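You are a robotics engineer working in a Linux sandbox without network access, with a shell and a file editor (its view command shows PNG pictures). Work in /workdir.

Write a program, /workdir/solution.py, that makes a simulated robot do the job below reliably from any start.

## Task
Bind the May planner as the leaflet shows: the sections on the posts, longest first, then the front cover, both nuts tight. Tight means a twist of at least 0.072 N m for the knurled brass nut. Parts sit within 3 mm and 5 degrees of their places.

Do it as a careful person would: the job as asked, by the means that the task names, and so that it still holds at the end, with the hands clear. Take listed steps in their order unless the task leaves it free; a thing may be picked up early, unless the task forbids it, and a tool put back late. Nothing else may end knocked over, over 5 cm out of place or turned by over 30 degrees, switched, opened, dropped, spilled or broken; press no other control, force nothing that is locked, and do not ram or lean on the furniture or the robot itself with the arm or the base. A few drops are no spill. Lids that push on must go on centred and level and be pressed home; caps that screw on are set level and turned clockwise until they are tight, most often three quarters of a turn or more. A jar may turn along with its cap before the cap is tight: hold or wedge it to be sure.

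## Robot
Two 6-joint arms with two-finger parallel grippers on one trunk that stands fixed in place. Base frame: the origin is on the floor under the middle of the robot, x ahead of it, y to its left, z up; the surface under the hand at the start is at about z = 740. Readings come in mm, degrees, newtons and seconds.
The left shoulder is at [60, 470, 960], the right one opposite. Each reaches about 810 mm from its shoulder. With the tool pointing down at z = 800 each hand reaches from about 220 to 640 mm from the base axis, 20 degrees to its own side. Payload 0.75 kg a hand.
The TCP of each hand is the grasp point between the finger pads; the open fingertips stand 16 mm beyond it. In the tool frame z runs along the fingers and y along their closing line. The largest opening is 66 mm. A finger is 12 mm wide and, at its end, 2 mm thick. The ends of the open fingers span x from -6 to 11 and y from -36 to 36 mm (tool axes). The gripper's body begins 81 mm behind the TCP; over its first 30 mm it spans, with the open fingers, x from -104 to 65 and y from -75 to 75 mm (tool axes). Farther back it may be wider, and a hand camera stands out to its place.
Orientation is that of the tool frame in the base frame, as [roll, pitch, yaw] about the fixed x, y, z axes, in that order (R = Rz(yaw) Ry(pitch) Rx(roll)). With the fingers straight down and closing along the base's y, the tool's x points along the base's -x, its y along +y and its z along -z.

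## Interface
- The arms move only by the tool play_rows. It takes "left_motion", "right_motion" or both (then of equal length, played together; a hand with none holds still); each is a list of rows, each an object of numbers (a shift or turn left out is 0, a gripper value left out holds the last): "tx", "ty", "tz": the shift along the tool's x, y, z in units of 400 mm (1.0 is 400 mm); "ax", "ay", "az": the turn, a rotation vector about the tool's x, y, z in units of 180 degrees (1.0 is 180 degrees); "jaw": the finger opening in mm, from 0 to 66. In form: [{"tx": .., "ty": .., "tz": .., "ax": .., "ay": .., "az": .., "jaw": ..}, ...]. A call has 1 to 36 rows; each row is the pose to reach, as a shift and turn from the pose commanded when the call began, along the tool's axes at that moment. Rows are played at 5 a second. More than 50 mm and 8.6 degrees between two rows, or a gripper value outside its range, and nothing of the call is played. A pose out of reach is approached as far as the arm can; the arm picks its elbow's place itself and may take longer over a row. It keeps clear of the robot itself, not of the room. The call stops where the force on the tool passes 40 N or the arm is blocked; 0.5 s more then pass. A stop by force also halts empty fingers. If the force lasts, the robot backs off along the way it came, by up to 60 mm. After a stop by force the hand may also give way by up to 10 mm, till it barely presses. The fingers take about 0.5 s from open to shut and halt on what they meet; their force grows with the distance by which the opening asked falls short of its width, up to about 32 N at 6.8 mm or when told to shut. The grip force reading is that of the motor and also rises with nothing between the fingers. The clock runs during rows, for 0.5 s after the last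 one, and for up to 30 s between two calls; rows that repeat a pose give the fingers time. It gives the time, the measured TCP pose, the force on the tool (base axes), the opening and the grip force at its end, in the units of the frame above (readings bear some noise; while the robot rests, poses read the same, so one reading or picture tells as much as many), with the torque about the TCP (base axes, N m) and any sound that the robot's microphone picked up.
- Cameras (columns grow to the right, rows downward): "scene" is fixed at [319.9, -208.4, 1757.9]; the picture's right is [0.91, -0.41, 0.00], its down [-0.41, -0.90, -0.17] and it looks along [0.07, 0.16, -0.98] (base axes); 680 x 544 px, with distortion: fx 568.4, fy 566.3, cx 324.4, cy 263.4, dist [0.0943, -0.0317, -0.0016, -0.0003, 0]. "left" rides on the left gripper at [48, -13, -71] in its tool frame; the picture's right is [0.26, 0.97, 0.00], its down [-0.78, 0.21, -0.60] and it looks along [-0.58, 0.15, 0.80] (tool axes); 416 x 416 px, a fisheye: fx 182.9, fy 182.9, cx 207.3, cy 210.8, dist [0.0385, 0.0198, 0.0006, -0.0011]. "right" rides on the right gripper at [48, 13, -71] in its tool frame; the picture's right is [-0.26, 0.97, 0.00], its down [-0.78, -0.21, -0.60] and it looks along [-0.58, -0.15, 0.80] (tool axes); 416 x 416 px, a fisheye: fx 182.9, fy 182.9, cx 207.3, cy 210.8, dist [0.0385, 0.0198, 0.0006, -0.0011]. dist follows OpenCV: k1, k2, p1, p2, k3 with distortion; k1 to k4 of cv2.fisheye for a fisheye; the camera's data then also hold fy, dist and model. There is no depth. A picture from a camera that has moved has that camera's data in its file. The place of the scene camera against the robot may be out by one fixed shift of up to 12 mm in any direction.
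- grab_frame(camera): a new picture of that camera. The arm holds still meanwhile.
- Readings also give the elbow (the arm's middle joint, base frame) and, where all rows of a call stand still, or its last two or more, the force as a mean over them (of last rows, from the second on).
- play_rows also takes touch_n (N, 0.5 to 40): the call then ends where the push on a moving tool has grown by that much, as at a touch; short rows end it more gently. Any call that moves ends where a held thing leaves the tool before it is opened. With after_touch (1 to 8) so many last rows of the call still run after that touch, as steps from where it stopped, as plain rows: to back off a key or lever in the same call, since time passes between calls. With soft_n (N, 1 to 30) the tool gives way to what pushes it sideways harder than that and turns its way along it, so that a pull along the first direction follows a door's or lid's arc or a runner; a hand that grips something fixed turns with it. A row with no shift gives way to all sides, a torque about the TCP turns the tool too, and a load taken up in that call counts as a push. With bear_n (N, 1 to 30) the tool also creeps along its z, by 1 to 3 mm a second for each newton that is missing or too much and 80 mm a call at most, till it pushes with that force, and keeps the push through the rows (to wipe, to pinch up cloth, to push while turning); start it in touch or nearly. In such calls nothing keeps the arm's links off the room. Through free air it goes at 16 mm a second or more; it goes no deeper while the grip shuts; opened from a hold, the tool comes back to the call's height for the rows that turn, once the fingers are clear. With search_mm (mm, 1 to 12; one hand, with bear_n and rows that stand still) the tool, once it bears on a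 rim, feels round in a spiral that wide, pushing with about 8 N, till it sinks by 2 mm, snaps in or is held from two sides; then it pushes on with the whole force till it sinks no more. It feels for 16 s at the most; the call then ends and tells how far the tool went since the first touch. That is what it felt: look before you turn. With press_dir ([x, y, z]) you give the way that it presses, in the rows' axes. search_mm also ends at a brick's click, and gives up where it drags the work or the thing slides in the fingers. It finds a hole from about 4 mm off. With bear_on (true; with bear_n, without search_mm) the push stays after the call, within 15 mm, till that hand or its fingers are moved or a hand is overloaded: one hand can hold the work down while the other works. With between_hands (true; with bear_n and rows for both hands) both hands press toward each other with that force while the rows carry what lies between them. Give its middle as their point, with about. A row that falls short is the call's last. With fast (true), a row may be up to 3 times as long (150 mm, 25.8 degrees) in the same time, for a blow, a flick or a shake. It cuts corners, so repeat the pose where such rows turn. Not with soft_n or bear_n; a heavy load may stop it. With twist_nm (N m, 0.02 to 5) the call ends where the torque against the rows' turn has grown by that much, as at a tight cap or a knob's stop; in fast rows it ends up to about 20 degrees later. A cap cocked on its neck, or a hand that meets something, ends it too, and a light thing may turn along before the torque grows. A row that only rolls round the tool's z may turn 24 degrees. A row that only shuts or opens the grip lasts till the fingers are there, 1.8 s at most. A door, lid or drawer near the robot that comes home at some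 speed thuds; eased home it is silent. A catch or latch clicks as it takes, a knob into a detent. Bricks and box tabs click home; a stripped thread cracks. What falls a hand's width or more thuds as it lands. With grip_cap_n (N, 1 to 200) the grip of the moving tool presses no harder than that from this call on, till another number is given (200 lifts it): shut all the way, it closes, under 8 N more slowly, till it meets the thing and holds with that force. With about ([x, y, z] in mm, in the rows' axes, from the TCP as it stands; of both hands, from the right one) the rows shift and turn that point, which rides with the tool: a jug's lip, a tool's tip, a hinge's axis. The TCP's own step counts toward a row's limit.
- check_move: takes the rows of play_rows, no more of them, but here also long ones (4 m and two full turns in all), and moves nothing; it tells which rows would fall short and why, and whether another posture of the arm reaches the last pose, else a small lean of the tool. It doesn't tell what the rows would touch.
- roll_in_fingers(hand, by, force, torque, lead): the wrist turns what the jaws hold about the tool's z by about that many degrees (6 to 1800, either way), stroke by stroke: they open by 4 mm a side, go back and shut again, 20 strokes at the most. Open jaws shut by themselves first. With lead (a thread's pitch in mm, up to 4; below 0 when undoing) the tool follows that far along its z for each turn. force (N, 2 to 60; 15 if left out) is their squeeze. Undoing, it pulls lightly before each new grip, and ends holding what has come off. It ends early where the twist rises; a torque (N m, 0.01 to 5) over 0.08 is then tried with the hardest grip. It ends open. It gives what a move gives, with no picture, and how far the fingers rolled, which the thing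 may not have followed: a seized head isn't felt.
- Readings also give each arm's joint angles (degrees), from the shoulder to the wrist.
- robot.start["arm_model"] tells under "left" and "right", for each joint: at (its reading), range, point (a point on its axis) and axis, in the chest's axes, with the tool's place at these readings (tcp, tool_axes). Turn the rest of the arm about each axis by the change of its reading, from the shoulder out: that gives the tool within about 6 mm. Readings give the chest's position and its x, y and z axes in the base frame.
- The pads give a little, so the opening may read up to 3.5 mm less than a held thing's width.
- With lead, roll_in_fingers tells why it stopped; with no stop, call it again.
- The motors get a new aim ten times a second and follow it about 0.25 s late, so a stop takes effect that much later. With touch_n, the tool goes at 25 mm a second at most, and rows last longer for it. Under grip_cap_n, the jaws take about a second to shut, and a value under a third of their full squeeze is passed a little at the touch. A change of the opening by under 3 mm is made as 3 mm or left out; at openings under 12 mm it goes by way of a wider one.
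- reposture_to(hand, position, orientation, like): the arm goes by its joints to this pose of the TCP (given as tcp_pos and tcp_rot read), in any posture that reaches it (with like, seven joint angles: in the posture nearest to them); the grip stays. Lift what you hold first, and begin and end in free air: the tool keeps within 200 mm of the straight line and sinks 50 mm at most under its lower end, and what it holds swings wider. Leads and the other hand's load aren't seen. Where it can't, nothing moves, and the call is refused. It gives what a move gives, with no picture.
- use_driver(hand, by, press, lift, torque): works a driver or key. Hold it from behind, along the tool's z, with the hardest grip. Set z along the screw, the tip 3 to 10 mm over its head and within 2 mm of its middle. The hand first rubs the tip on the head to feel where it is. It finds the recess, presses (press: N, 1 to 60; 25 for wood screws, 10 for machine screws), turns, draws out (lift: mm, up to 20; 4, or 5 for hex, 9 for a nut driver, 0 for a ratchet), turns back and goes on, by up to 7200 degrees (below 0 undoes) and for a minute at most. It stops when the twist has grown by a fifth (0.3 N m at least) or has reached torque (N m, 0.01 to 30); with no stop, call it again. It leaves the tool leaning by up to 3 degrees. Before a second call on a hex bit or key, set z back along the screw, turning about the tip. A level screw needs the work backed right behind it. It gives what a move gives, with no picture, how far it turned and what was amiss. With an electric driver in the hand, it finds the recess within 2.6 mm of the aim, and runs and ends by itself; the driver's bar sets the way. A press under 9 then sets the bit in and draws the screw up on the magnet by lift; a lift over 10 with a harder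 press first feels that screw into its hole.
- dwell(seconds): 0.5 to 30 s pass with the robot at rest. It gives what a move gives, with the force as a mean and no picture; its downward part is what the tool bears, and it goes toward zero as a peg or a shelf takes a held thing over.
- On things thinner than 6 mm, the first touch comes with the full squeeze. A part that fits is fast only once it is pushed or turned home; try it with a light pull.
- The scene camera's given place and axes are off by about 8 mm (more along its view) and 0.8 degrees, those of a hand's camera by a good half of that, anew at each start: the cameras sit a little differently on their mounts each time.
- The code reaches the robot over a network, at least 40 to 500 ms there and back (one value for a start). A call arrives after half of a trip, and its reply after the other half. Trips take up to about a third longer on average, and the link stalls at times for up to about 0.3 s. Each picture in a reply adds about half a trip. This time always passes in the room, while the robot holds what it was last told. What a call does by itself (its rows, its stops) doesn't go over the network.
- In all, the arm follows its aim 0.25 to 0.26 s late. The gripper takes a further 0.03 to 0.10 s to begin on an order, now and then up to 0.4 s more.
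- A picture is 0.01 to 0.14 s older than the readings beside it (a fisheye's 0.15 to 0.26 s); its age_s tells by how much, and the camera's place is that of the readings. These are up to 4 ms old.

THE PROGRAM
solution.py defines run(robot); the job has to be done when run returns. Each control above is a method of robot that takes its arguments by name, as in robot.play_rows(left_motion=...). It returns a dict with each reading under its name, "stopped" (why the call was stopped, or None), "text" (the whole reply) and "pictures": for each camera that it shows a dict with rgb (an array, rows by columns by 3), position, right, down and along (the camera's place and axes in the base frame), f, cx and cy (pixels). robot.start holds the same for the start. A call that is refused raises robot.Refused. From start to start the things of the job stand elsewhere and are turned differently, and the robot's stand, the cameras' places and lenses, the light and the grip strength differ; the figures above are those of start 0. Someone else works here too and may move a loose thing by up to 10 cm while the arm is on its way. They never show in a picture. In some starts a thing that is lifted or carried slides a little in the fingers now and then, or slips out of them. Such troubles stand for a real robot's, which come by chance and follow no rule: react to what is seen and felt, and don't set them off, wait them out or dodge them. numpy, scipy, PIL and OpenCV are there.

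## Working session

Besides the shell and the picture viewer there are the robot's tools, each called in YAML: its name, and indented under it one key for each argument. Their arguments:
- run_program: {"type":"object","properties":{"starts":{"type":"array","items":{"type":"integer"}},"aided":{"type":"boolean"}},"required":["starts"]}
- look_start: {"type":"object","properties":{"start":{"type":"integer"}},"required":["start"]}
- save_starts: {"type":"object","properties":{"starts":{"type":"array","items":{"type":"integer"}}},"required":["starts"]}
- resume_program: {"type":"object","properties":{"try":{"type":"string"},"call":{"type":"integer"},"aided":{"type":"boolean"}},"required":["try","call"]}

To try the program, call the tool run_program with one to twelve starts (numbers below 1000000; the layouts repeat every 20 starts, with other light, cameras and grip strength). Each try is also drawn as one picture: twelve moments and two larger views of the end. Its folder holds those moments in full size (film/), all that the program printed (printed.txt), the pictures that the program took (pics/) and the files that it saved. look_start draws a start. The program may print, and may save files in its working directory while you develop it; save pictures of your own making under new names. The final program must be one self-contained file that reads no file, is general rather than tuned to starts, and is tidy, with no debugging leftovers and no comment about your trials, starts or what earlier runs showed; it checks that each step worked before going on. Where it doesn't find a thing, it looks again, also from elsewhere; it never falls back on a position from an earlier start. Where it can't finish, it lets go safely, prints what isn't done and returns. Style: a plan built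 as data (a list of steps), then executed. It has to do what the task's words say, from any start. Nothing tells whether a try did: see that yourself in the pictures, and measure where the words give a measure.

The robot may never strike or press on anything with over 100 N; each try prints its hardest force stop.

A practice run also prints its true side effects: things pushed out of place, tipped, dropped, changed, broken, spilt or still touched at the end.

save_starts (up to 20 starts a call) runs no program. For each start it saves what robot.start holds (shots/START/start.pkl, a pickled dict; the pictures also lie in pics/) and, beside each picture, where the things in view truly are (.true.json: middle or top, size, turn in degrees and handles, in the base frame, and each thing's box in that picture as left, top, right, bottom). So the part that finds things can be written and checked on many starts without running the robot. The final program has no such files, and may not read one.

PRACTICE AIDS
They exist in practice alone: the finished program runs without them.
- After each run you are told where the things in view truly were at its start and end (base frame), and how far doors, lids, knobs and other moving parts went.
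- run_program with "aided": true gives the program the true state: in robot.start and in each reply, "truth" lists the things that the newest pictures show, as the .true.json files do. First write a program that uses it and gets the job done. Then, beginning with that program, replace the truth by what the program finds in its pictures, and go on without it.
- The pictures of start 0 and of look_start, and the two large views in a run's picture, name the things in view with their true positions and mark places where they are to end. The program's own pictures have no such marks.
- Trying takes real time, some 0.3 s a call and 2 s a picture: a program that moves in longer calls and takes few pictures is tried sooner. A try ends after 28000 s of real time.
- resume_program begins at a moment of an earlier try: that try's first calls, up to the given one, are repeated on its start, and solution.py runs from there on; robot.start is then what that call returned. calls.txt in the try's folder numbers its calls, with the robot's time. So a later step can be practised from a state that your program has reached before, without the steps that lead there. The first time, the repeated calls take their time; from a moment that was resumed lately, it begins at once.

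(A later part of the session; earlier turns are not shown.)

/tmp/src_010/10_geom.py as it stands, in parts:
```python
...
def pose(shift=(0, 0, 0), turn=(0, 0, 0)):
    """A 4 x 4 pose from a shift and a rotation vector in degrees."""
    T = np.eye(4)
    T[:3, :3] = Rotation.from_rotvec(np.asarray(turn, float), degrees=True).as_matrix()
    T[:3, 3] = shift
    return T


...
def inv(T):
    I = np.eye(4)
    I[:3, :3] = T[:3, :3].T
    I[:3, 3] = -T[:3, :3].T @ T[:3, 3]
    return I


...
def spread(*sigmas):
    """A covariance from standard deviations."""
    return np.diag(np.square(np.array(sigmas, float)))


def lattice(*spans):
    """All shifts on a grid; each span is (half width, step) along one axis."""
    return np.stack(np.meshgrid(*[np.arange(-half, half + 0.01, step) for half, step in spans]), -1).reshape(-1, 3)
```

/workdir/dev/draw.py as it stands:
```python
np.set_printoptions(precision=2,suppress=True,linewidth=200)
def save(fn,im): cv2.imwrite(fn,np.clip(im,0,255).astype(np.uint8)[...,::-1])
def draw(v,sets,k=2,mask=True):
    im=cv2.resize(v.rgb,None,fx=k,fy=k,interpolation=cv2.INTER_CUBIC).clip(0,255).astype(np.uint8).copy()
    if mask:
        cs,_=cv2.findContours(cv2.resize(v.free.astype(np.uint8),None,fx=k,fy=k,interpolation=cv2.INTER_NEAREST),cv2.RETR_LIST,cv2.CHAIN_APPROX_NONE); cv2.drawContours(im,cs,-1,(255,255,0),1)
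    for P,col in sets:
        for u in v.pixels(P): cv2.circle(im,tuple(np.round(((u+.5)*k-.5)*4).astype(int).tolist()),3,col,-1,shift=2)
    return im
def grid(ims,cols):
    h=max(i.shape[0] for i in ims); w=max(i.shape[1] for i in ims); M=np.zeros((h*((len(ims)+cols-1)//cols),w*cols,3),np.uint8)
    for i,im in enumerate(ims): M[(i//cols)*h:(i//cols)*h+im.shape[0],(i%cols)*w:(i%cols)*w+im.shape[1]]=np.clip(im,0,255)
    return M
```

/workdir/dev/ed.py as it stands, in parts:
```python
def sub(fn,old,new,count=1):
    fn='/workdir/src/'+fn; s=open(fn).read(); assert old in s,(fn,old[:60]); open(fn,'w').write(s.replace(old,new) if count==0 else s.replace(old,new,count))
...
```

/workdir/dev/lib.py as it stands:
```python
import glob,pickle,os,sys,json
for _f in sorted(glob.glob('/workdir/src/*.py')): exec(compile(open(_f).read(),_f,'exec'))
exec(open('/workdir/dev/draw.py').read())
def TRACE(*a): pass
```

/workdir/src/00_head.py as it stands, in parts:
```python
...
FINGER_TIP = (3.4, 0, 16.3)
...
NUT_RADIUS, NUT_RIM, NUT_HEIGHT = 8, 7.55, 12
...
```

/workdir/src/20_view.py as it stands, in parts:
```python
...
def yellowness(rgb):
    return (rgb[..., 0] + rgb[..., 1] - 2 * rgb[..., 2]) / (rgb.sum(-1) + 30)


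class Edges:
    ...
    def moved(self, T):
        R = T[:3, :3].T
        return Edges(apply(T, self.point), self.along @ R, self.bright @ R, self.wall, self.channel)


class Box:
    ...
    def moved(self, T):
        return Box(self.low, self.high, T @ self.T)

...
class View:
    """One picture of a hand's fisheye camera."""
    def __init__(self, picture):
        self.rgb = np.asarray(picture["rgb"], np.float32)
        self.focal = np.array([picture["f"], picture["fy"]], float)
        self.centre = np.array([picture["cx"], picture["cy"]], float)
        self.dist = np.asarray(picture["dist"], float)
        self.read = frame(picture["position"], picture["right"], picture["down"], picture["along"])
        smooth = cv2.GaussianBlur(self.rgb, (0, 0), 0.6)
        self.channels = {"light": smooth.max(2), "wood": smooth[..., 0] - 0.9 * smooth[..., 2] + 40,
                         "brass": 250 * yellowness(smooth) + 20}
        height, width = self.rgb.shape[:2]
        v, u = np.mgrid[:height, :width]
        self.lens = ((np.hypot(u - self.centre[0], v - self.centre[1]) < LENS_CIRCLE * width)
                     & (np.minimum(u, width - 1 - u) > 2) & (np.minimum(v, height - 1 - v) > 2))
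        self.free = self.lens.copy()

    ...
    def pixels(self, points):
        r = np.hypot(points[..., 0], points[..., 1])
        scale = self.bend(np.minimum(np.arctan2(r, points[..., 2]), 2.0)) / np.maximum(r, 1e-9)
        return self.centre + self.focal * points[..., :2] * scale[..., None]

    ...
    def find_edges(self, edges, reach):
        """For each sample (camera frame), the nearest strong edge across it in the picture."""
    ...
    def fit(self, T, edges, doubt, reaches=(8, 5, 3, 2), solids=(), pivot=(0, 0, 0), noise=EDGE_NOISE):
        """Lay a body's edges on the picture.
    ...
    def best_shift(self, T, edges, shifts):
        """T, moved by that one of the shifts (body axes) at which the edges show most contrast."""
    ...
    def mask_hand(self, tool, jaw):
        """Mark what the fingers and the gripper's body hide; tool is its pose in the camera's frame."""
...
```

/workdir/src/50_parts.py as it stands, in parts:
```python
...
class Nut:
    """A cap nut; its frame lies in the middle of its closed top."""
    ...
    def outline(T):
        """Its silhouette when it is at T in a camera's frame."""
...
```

View /tmp/m.png

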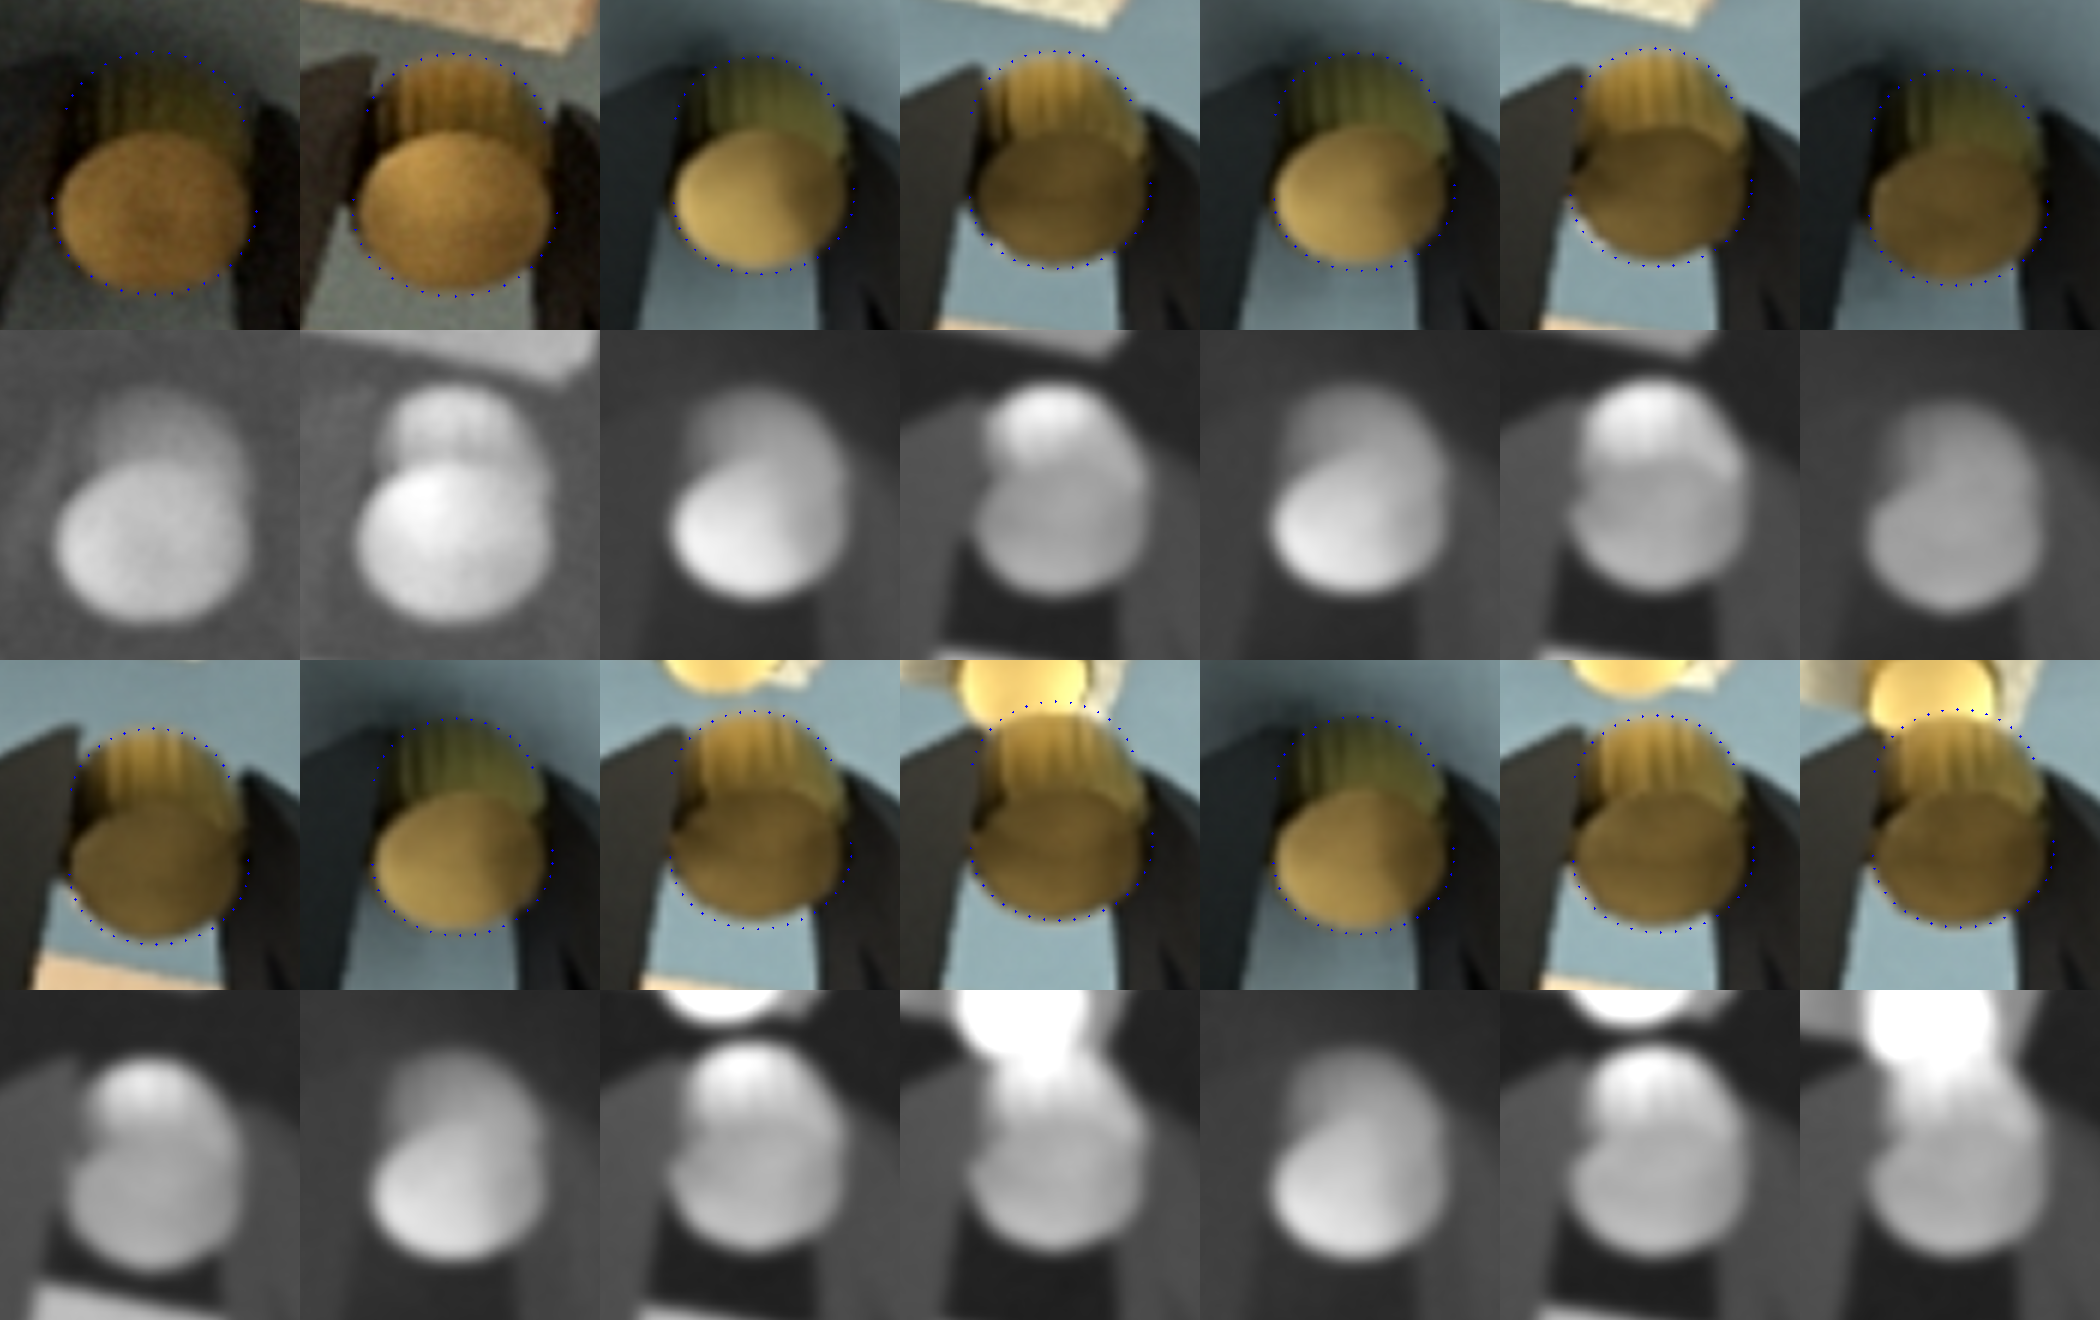

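```bash
cd /workdir; cat dev/ed.py; python - <<'E'
exec(open('/workdir/dev/ed.py').read())
sub('20_view.py','"brass": 250 * yellowness(smooth) + 20}','"brass": smooth @ np.float32((1, 1, -2)) + 20}')
E
cat > dev/t_nut.py <<'E'
exec(open('/workdir/dev/lib.py').read())
D=[d for f in sorted(glob.glob('/workdir/dev/nuts_*.pkl')) for d in pickle.load(open(f,'rb'))]
for d in D:
    v=View(d['pic']); res=[]
    if d['jaw']>20: g=d['T']; dbt=spread(2,2,.3,.1,.1,.1); v.mask_hand(inv(d['mount']),d['jaw'])
    else: g=inv(d['mount'])@pose((2.5,0,FINGER_TIP[2]-NUT_HEIGHT),180*Y); dbt=spread(1.5,.2,.2,.1,.1,.1)
    for NUT_RIM in (7.0,7.2):
        e=Nut.outline(g)
        s=v.best_shift(g,e,lattice((3,.5),(3,.5),(0,1)))
        f=v.fit(s,e,dbt,(3,2,2),noise=.6); res.append('%s %d %.2f'%((d['mount']@f.T)[:2,3].round(1) if d['jaw']<20 else (inv(g)@f.T)[:2,3].round(1),f.used,f.rms))
        ee=e.moved(f.T); found,normal,hit=v.find_edges(ee,3); r=((found-v.pixels(ee.point))*normal).sum(1); top=e.point[:,2]>-1
        res.append('in %.2f %.2f |'%(np.median(r[hit&top]) if (hit&top).any() else 9,np.median(r[hit&~top]) if (hit&~top).any() else 9))
    print(d['name'][:3],d['n'],'held' if d['jaw']<20 else 'free',*res)
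E
python dev/t_nut.py | sort -k3,3 -s
```

```text
def sub(fn,old,new,count=1):
    fn='/workdir/src/'+fn; s=open(fn).read(); assert old in s,(fn,old[:60]); open(fn,'w').write(s.replace(old,new) if count==0 else s.replace(old,new,count))
def cut(fn,start,end,new):
    fn='/workdir/src/'+fn; s=open(fn).read(); a=s.index(start); b=s.index(end,a) if end else len(s); open(fn,'w').write(s[:a]+new+s[b:])
014 75 free [0.2 0.3] 36 0.50 in 0.19 0.55 | [-0.   0.2] 33 0.69 in 0.21 0.91 |
014 76 free [-0.7 -0.1] 36 0.40 in -0.03 0.09 | [-0.7 -0.1] 36 0.52 in 0.24 0.32 |
014 83 free [0.  0.2] 35 0.33 in 0.15 0.32 | [-0.   0.2] 35 0.51 in 0.35 0.62 |
014 84 free [0.  0.3] 36 0.26 in 0.07 0.21 | [0.1 0.4] 36 0.41 in 0.32 0.63 |
014 91 free [-0.   0.3] 33 0.51 in 0.09 0.48 | [-0.2  0.2] 29 0.51 in 0.15 1.05 |
014 92 free [-0.3  0.2] 36 0.29 in 0.02 0.00 | [-0.3  0.3] 36 0.39 in 0.17 0.32 |
014 97 free [0.1 0.3] 30 0.46 in 0.07 0.76 | [-0.2  0.2] 28 0.61 in 0.08 1.37 |
014 98 free [0.2 0.4] 36 0.23 in 0.09 0.18 | [0.2 0.4] 36 0.46 in 0.25 0.57 |
014 102 free [0.1 0.3] 36 0.50 in 0.16 0.53 | [-0.1  0.3] 34 0.67 in 0.19 1.11 |
014 103 free [-0.6  0.1] 36 0.30 in 0.05 0.19 | [-0.6  0.1] 36 0.45 in 0.28 0.60 |
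015 75 free [-0.3  0.2] 36 0.47 in 0.09 0.35 | [-0.4  0.1] 35 0.65 in 0.25 0.94 |
015 76 free [-0.5  0. ] 36 0.30 in -0.04 -0.07 | [-0.5  0.1] 36 0.34 in 0.21 0.18 |
016 75 free [-0.3  0.1] 36 0.37 in 0.06 0.22 | [-0.3  0.2] 34 0.43 in 0.31 0.50 |
016 76 free [-0.5 -0. ] 36 0.32 in -0.04 0.08 | [-0.5  0. ] 36 0.43 in 0.13 0.28 |
017 75 free [-0.4 -0. ] 36 0.32 in 0.03 0.18 | [-0.4  0. ] 36 0.46 in 0.24 0.49 |
017 76 free [-0.4  0.2] 36 0.34 in -0.02 0.05 | [-0.4  0.2] 36 0.42 in 0.22 0.43 |
018 75 free [-0.3  0. ] 35 0.41 in 0.01 0.29 | [-0.4  0. ] 35 0.56 in 0.18 0.74 |
018 76 free [-0.2  0.2] 36 0.41 in -0.00 0.23 | [-0.4  0.1] 36 0.50 in 0.06 0.28 |
019 66 free [-0.5 -0.2] 36 0.40 in -0.38 -0.24 | [-0.4 -0.1] 36 0.22 in -0.13 -0.00 |
019 67 free [-0.5 -0.2] 36 0.51 in -0.51 -0.28 | [-0.5 -0.1] 36 0.27 in -0.25 -0.17 |
019 71 free [-0.4 -0.1] 36 0.34 in -0.18 -0.07 | [-0.4 -0.1] 36 0.29 in 0.03 0.13 |
019 72 free [-0.5 -0.2] 36 0.55 in -0.44 -0.32 | [-0.5 -0.1] 36 0.25 in -0.21 -0.15 |
019 76 free [-0.4 -0.1] 36 0.28 in -0.05 0.14 | [-0.4 -0.1] 36 0.37 in 0.21 0.29 |
019 77 free [-0.5 -0. ] 36 0.31 in -0.23 -0.12 | [-0.4  0. ] 36 0.25 in 0.04 0.18 |
019 84 free [-0.3 -0.2] 36 0.25 in -0.10 -0.10 | [-0.3 -0.1] 36 0.26 in 0.12 0.22 |
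019 85 free [-0.7 -0. ] 36 0.33 in -0.24 -0.10 | [-0.6 -0. ] 36 0.20 in 0.02 0.17 |
019 93 free [-0.4 -0.2] 36 0.28 in -0.10 0.02 | [-0.3 -0.1] 36 0.34 in 0.17 0.30 |
019 94 free [-0.7 -0.1] 36 0.32 in -0.20 -0.11 | [-0.6 -0. ] 36 0.21 in 0.07 0.12 |
014 77 held [0.5 0.1] 34 0.24 in -0.00 -0.06 | [0.5 0.1] 34 0.35 in 0.35 0.25 |
014 78 held [ 0.8 -0. ] 36 0.34 in -0.13 -0.15 | [ 0.7 -0. ] 36 0.39 in 0.10 0.17 |
014 79 held [ 0.7 -0.1] 33 0.43 in -0.07 0.20 | [ 0.7 -0. ] 32 0.51 in 0.16 0.53 |
014 85 held [0.3 0.1] 34 0.44 in 0.10 0.05 | [0.3 0.1] 32 0.49 in 0.47 0.42 |
014 86 held [ 0.7 -0.1] 35 0.26 in -0.12 -0.12 | [ 0.5 -0.1] 35 0.34 in 0.22 0.21 |
014 87 held [ 0.5 -0.2] 34 0.53 in -0.09 0.08 | [ 0.5 -0.1] 31 0.51 in 0.14 0.54 |
014 93 held [0.1 0. ] 33 0.29 in 0.03 -0.01 | [0.  0.1] 33 0.46 in 0.33 0.41 |
014 104 held [ 1.1 -0. ] 32 0.31 in -0.13 0.02 | [1.  0.1] 32 0.41 in 0.18 0.46 |
014 105 held [ 1.4 -0. ] 34 0.30 in -0.17 -0.18 | [ 1.3 -0. ] 34 0.30 in 0.11 0.14 |
015 77 held [0.4 0. ] 34 0.35 in -0.00 -0.01 | [0.3 0.1] 34 0.53 in 0.35 0.32 |
015 78 held [ 0.7 -0.1] 36 0.28 in -0.06 -0.07 | [ 0.6 -0. ] 36 0.40 in 0.22 0.23 |
016 77 held [1.7 0. ] 33 0.38 in -0.07 -0.07 | [1.6 0.1] 32 0.35 in 0.29 0.30 |
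016 78 held [ 1.9 -0. ] 36 0.45 in -0.13 -0.08 | [ 1.8 -0.1] 34 0.30 in 0.12 0.27 |
017 77 held [ 0.1 -0. ] 34 0.24 in -0.10 -0.11 | [-0.   0.1] 34 0.31 in 0.23 0.27 |
017 78 held [ 0.4 -0.1] 36 0.35 in -0.14 -0.19 | [ 0.2 -0. ] 36 0.36 in 0.15 0.11 |
018 77 held [ 2.7 -0.1] 33 0.48 in -0.12 0.08 | [2.8 0. ] 32 0.43 in 0.25 0.17 |
018 78 held [ 3. -0.] 36 0.35 in -0.16 -0.19 | [ 2.9 -0.1] 36 0.41 in 0.14 0.14 |
019 68 held [4.3 0.1] 36 0.31 in -0.16 -0.05 | [4.1 0.2] 36 0.38 in 0.26 0.20 |
019 69 held [4.5 0. ] 36 0.29 in -0.07 -0.08 | [4.4 0.1] 35 0.33 in 0.22 0.26 |
019 73 held [ 4.7 -0. ] 36 0.32 in -0.06 -0.10 | [ 4.6 -0. ] 36 0.43 in 0.21 0.33 |
019 74 held [ 4.9 -0.1] 36 0.25 in -0.05 -0.02 | [ 4.8 -0.1] 36 0.42 in 0.22 0.29 |
019 78 held [2.9 0.1] 36 0.40 in -0.18 -0.16 | [2.7 0.2] 35 0.24 in 0.12 0.10 |
019 79 held [2.9 0.2] 35 0.37 in -0.14 -0.10 | [2.8 0.2] 35 0.35 in 0.18 0.13 |
019 86 held [4.  0.1] 36 0.45 in -0.17 -0.02 | [3.9 0.2] 34 0.38 in 0.17 0.21 |
019 87 held [ 4.8 -0.2] 36 0.37 in 0.09 0.08 | [ 4.7 -0.1] 34 0.45 in 0.41 0.36 |
019 89 held [4.6 0.1] 30 0.46 in 0.30 0.20 | [4.4 0.3] 27 0.84 in 1.15 0.39 |
019 95 held [4.2 0.1] 36 0.42 in -0.16 -0.12 | [4.1 0.2] 35 0.41 in 0.22 0.19 |
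019 96 held [4.4 0. ] 35 0.36 in -0.09 -0.03 | [4.2 0.1] 34 0.33 in 0.26 0.22 |
019 98 held [4.3 0.2] 29 0.46 in 0.06 0.01 | [4.3 0.1] 28 0.44 in 0.19 0.43 |
```

```bash
cd /workdir; sed -n '/step put the front/,/step bring the posts/p' runs/019_start7/dbg.txt | grep -v " low " | cut -c1-150; python dev/replay.py 019_start7 "[57,58,61,62]" 2 2
```

```text
[304/56] step put the front cover on the posts
[306/57] leaf left 141/150 0.19 inn [ 0.9 -1.7  1.9 -0.1  0.2 -0.2] sig [0.  0.1 0.1 0.3 0.5 0.1]
[308/58] leaf left 146/146 0.13 inn [-0.9 -0.4 -0.  -0.2 -0.2 -0.3] sig [0.  0.1 0.1 0.2 0.2 0.1]
[316/58] grip 54.1 [   0.2  -51.2   10.   117.2 -118.    18.3]
[320/59] held left 104/126 0.17 inn [ 0.1  0.6  0.2 -0.1 -0.2 -0.3] sig [0.  0.1 0.1 0.1 0.2 0. ]
[320/59] track left 156/170 0.10 at [50. 51. 92.] inn [-0.2  0.2 -0.2  0.   0.  -0.1] sig [0.1 0.2 0.1]
[322/60] held left 102/126 0.13 inn [ 0. -0.  0.  0.  0. -0.] sig [0.  0.1 0.1 0.1 0.2 0. ]
[322/60] track left 149/163 0.11 at [49. 45. 75.] inn [-0.2  0.3  0.3 -0.1  0.   0. ] sig [0.1 0.1 0.1]
[333/61] held left 86/126 0.16 inn [ 0.   0.1 -0.  -0.2  0.1 -0. ] sig [0.  0.1 0.1 0.1 0.2 0.1]
[333/61] track left 101/115 0.13 at [50. 48. 62.] inn [ 0.1 -0.   0.5  0.  -0.1  0.1] sig [0.1 0.4 0.1]
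[333/61] holes [ 0.3  0.6 -3.9  0.6  0.6 -4.2]
[339/62] track left 137/154 0.13 at [48. 50. 70.] inn [-0.1  0.1  0.2 -0.  -0.   0.1] sig [0.1 0.1 0.1]
[339/62] seated left 97/146 0.08 inn [-0.1 -0.1 -0.  -0.1  0.3  0.7] sig [0.  0.2 0.2 0.2 0.4 0.1]
[342/62] step bring the posts within upright reach
Trying to screw the first nut tight: the nut has shifted in the fingers
Trying to screw the first nut tight: the nut has shifted in the fingers
Trying to screw the first nut tight: the nut isn't on the post
Trying to screw the first nut tight: the nut isn't where it was
Trying to screw the first nut tight: the nut won't go on the post
Not done: screw the first nut tight; screw the second nut tight; slide the board back to its place
```

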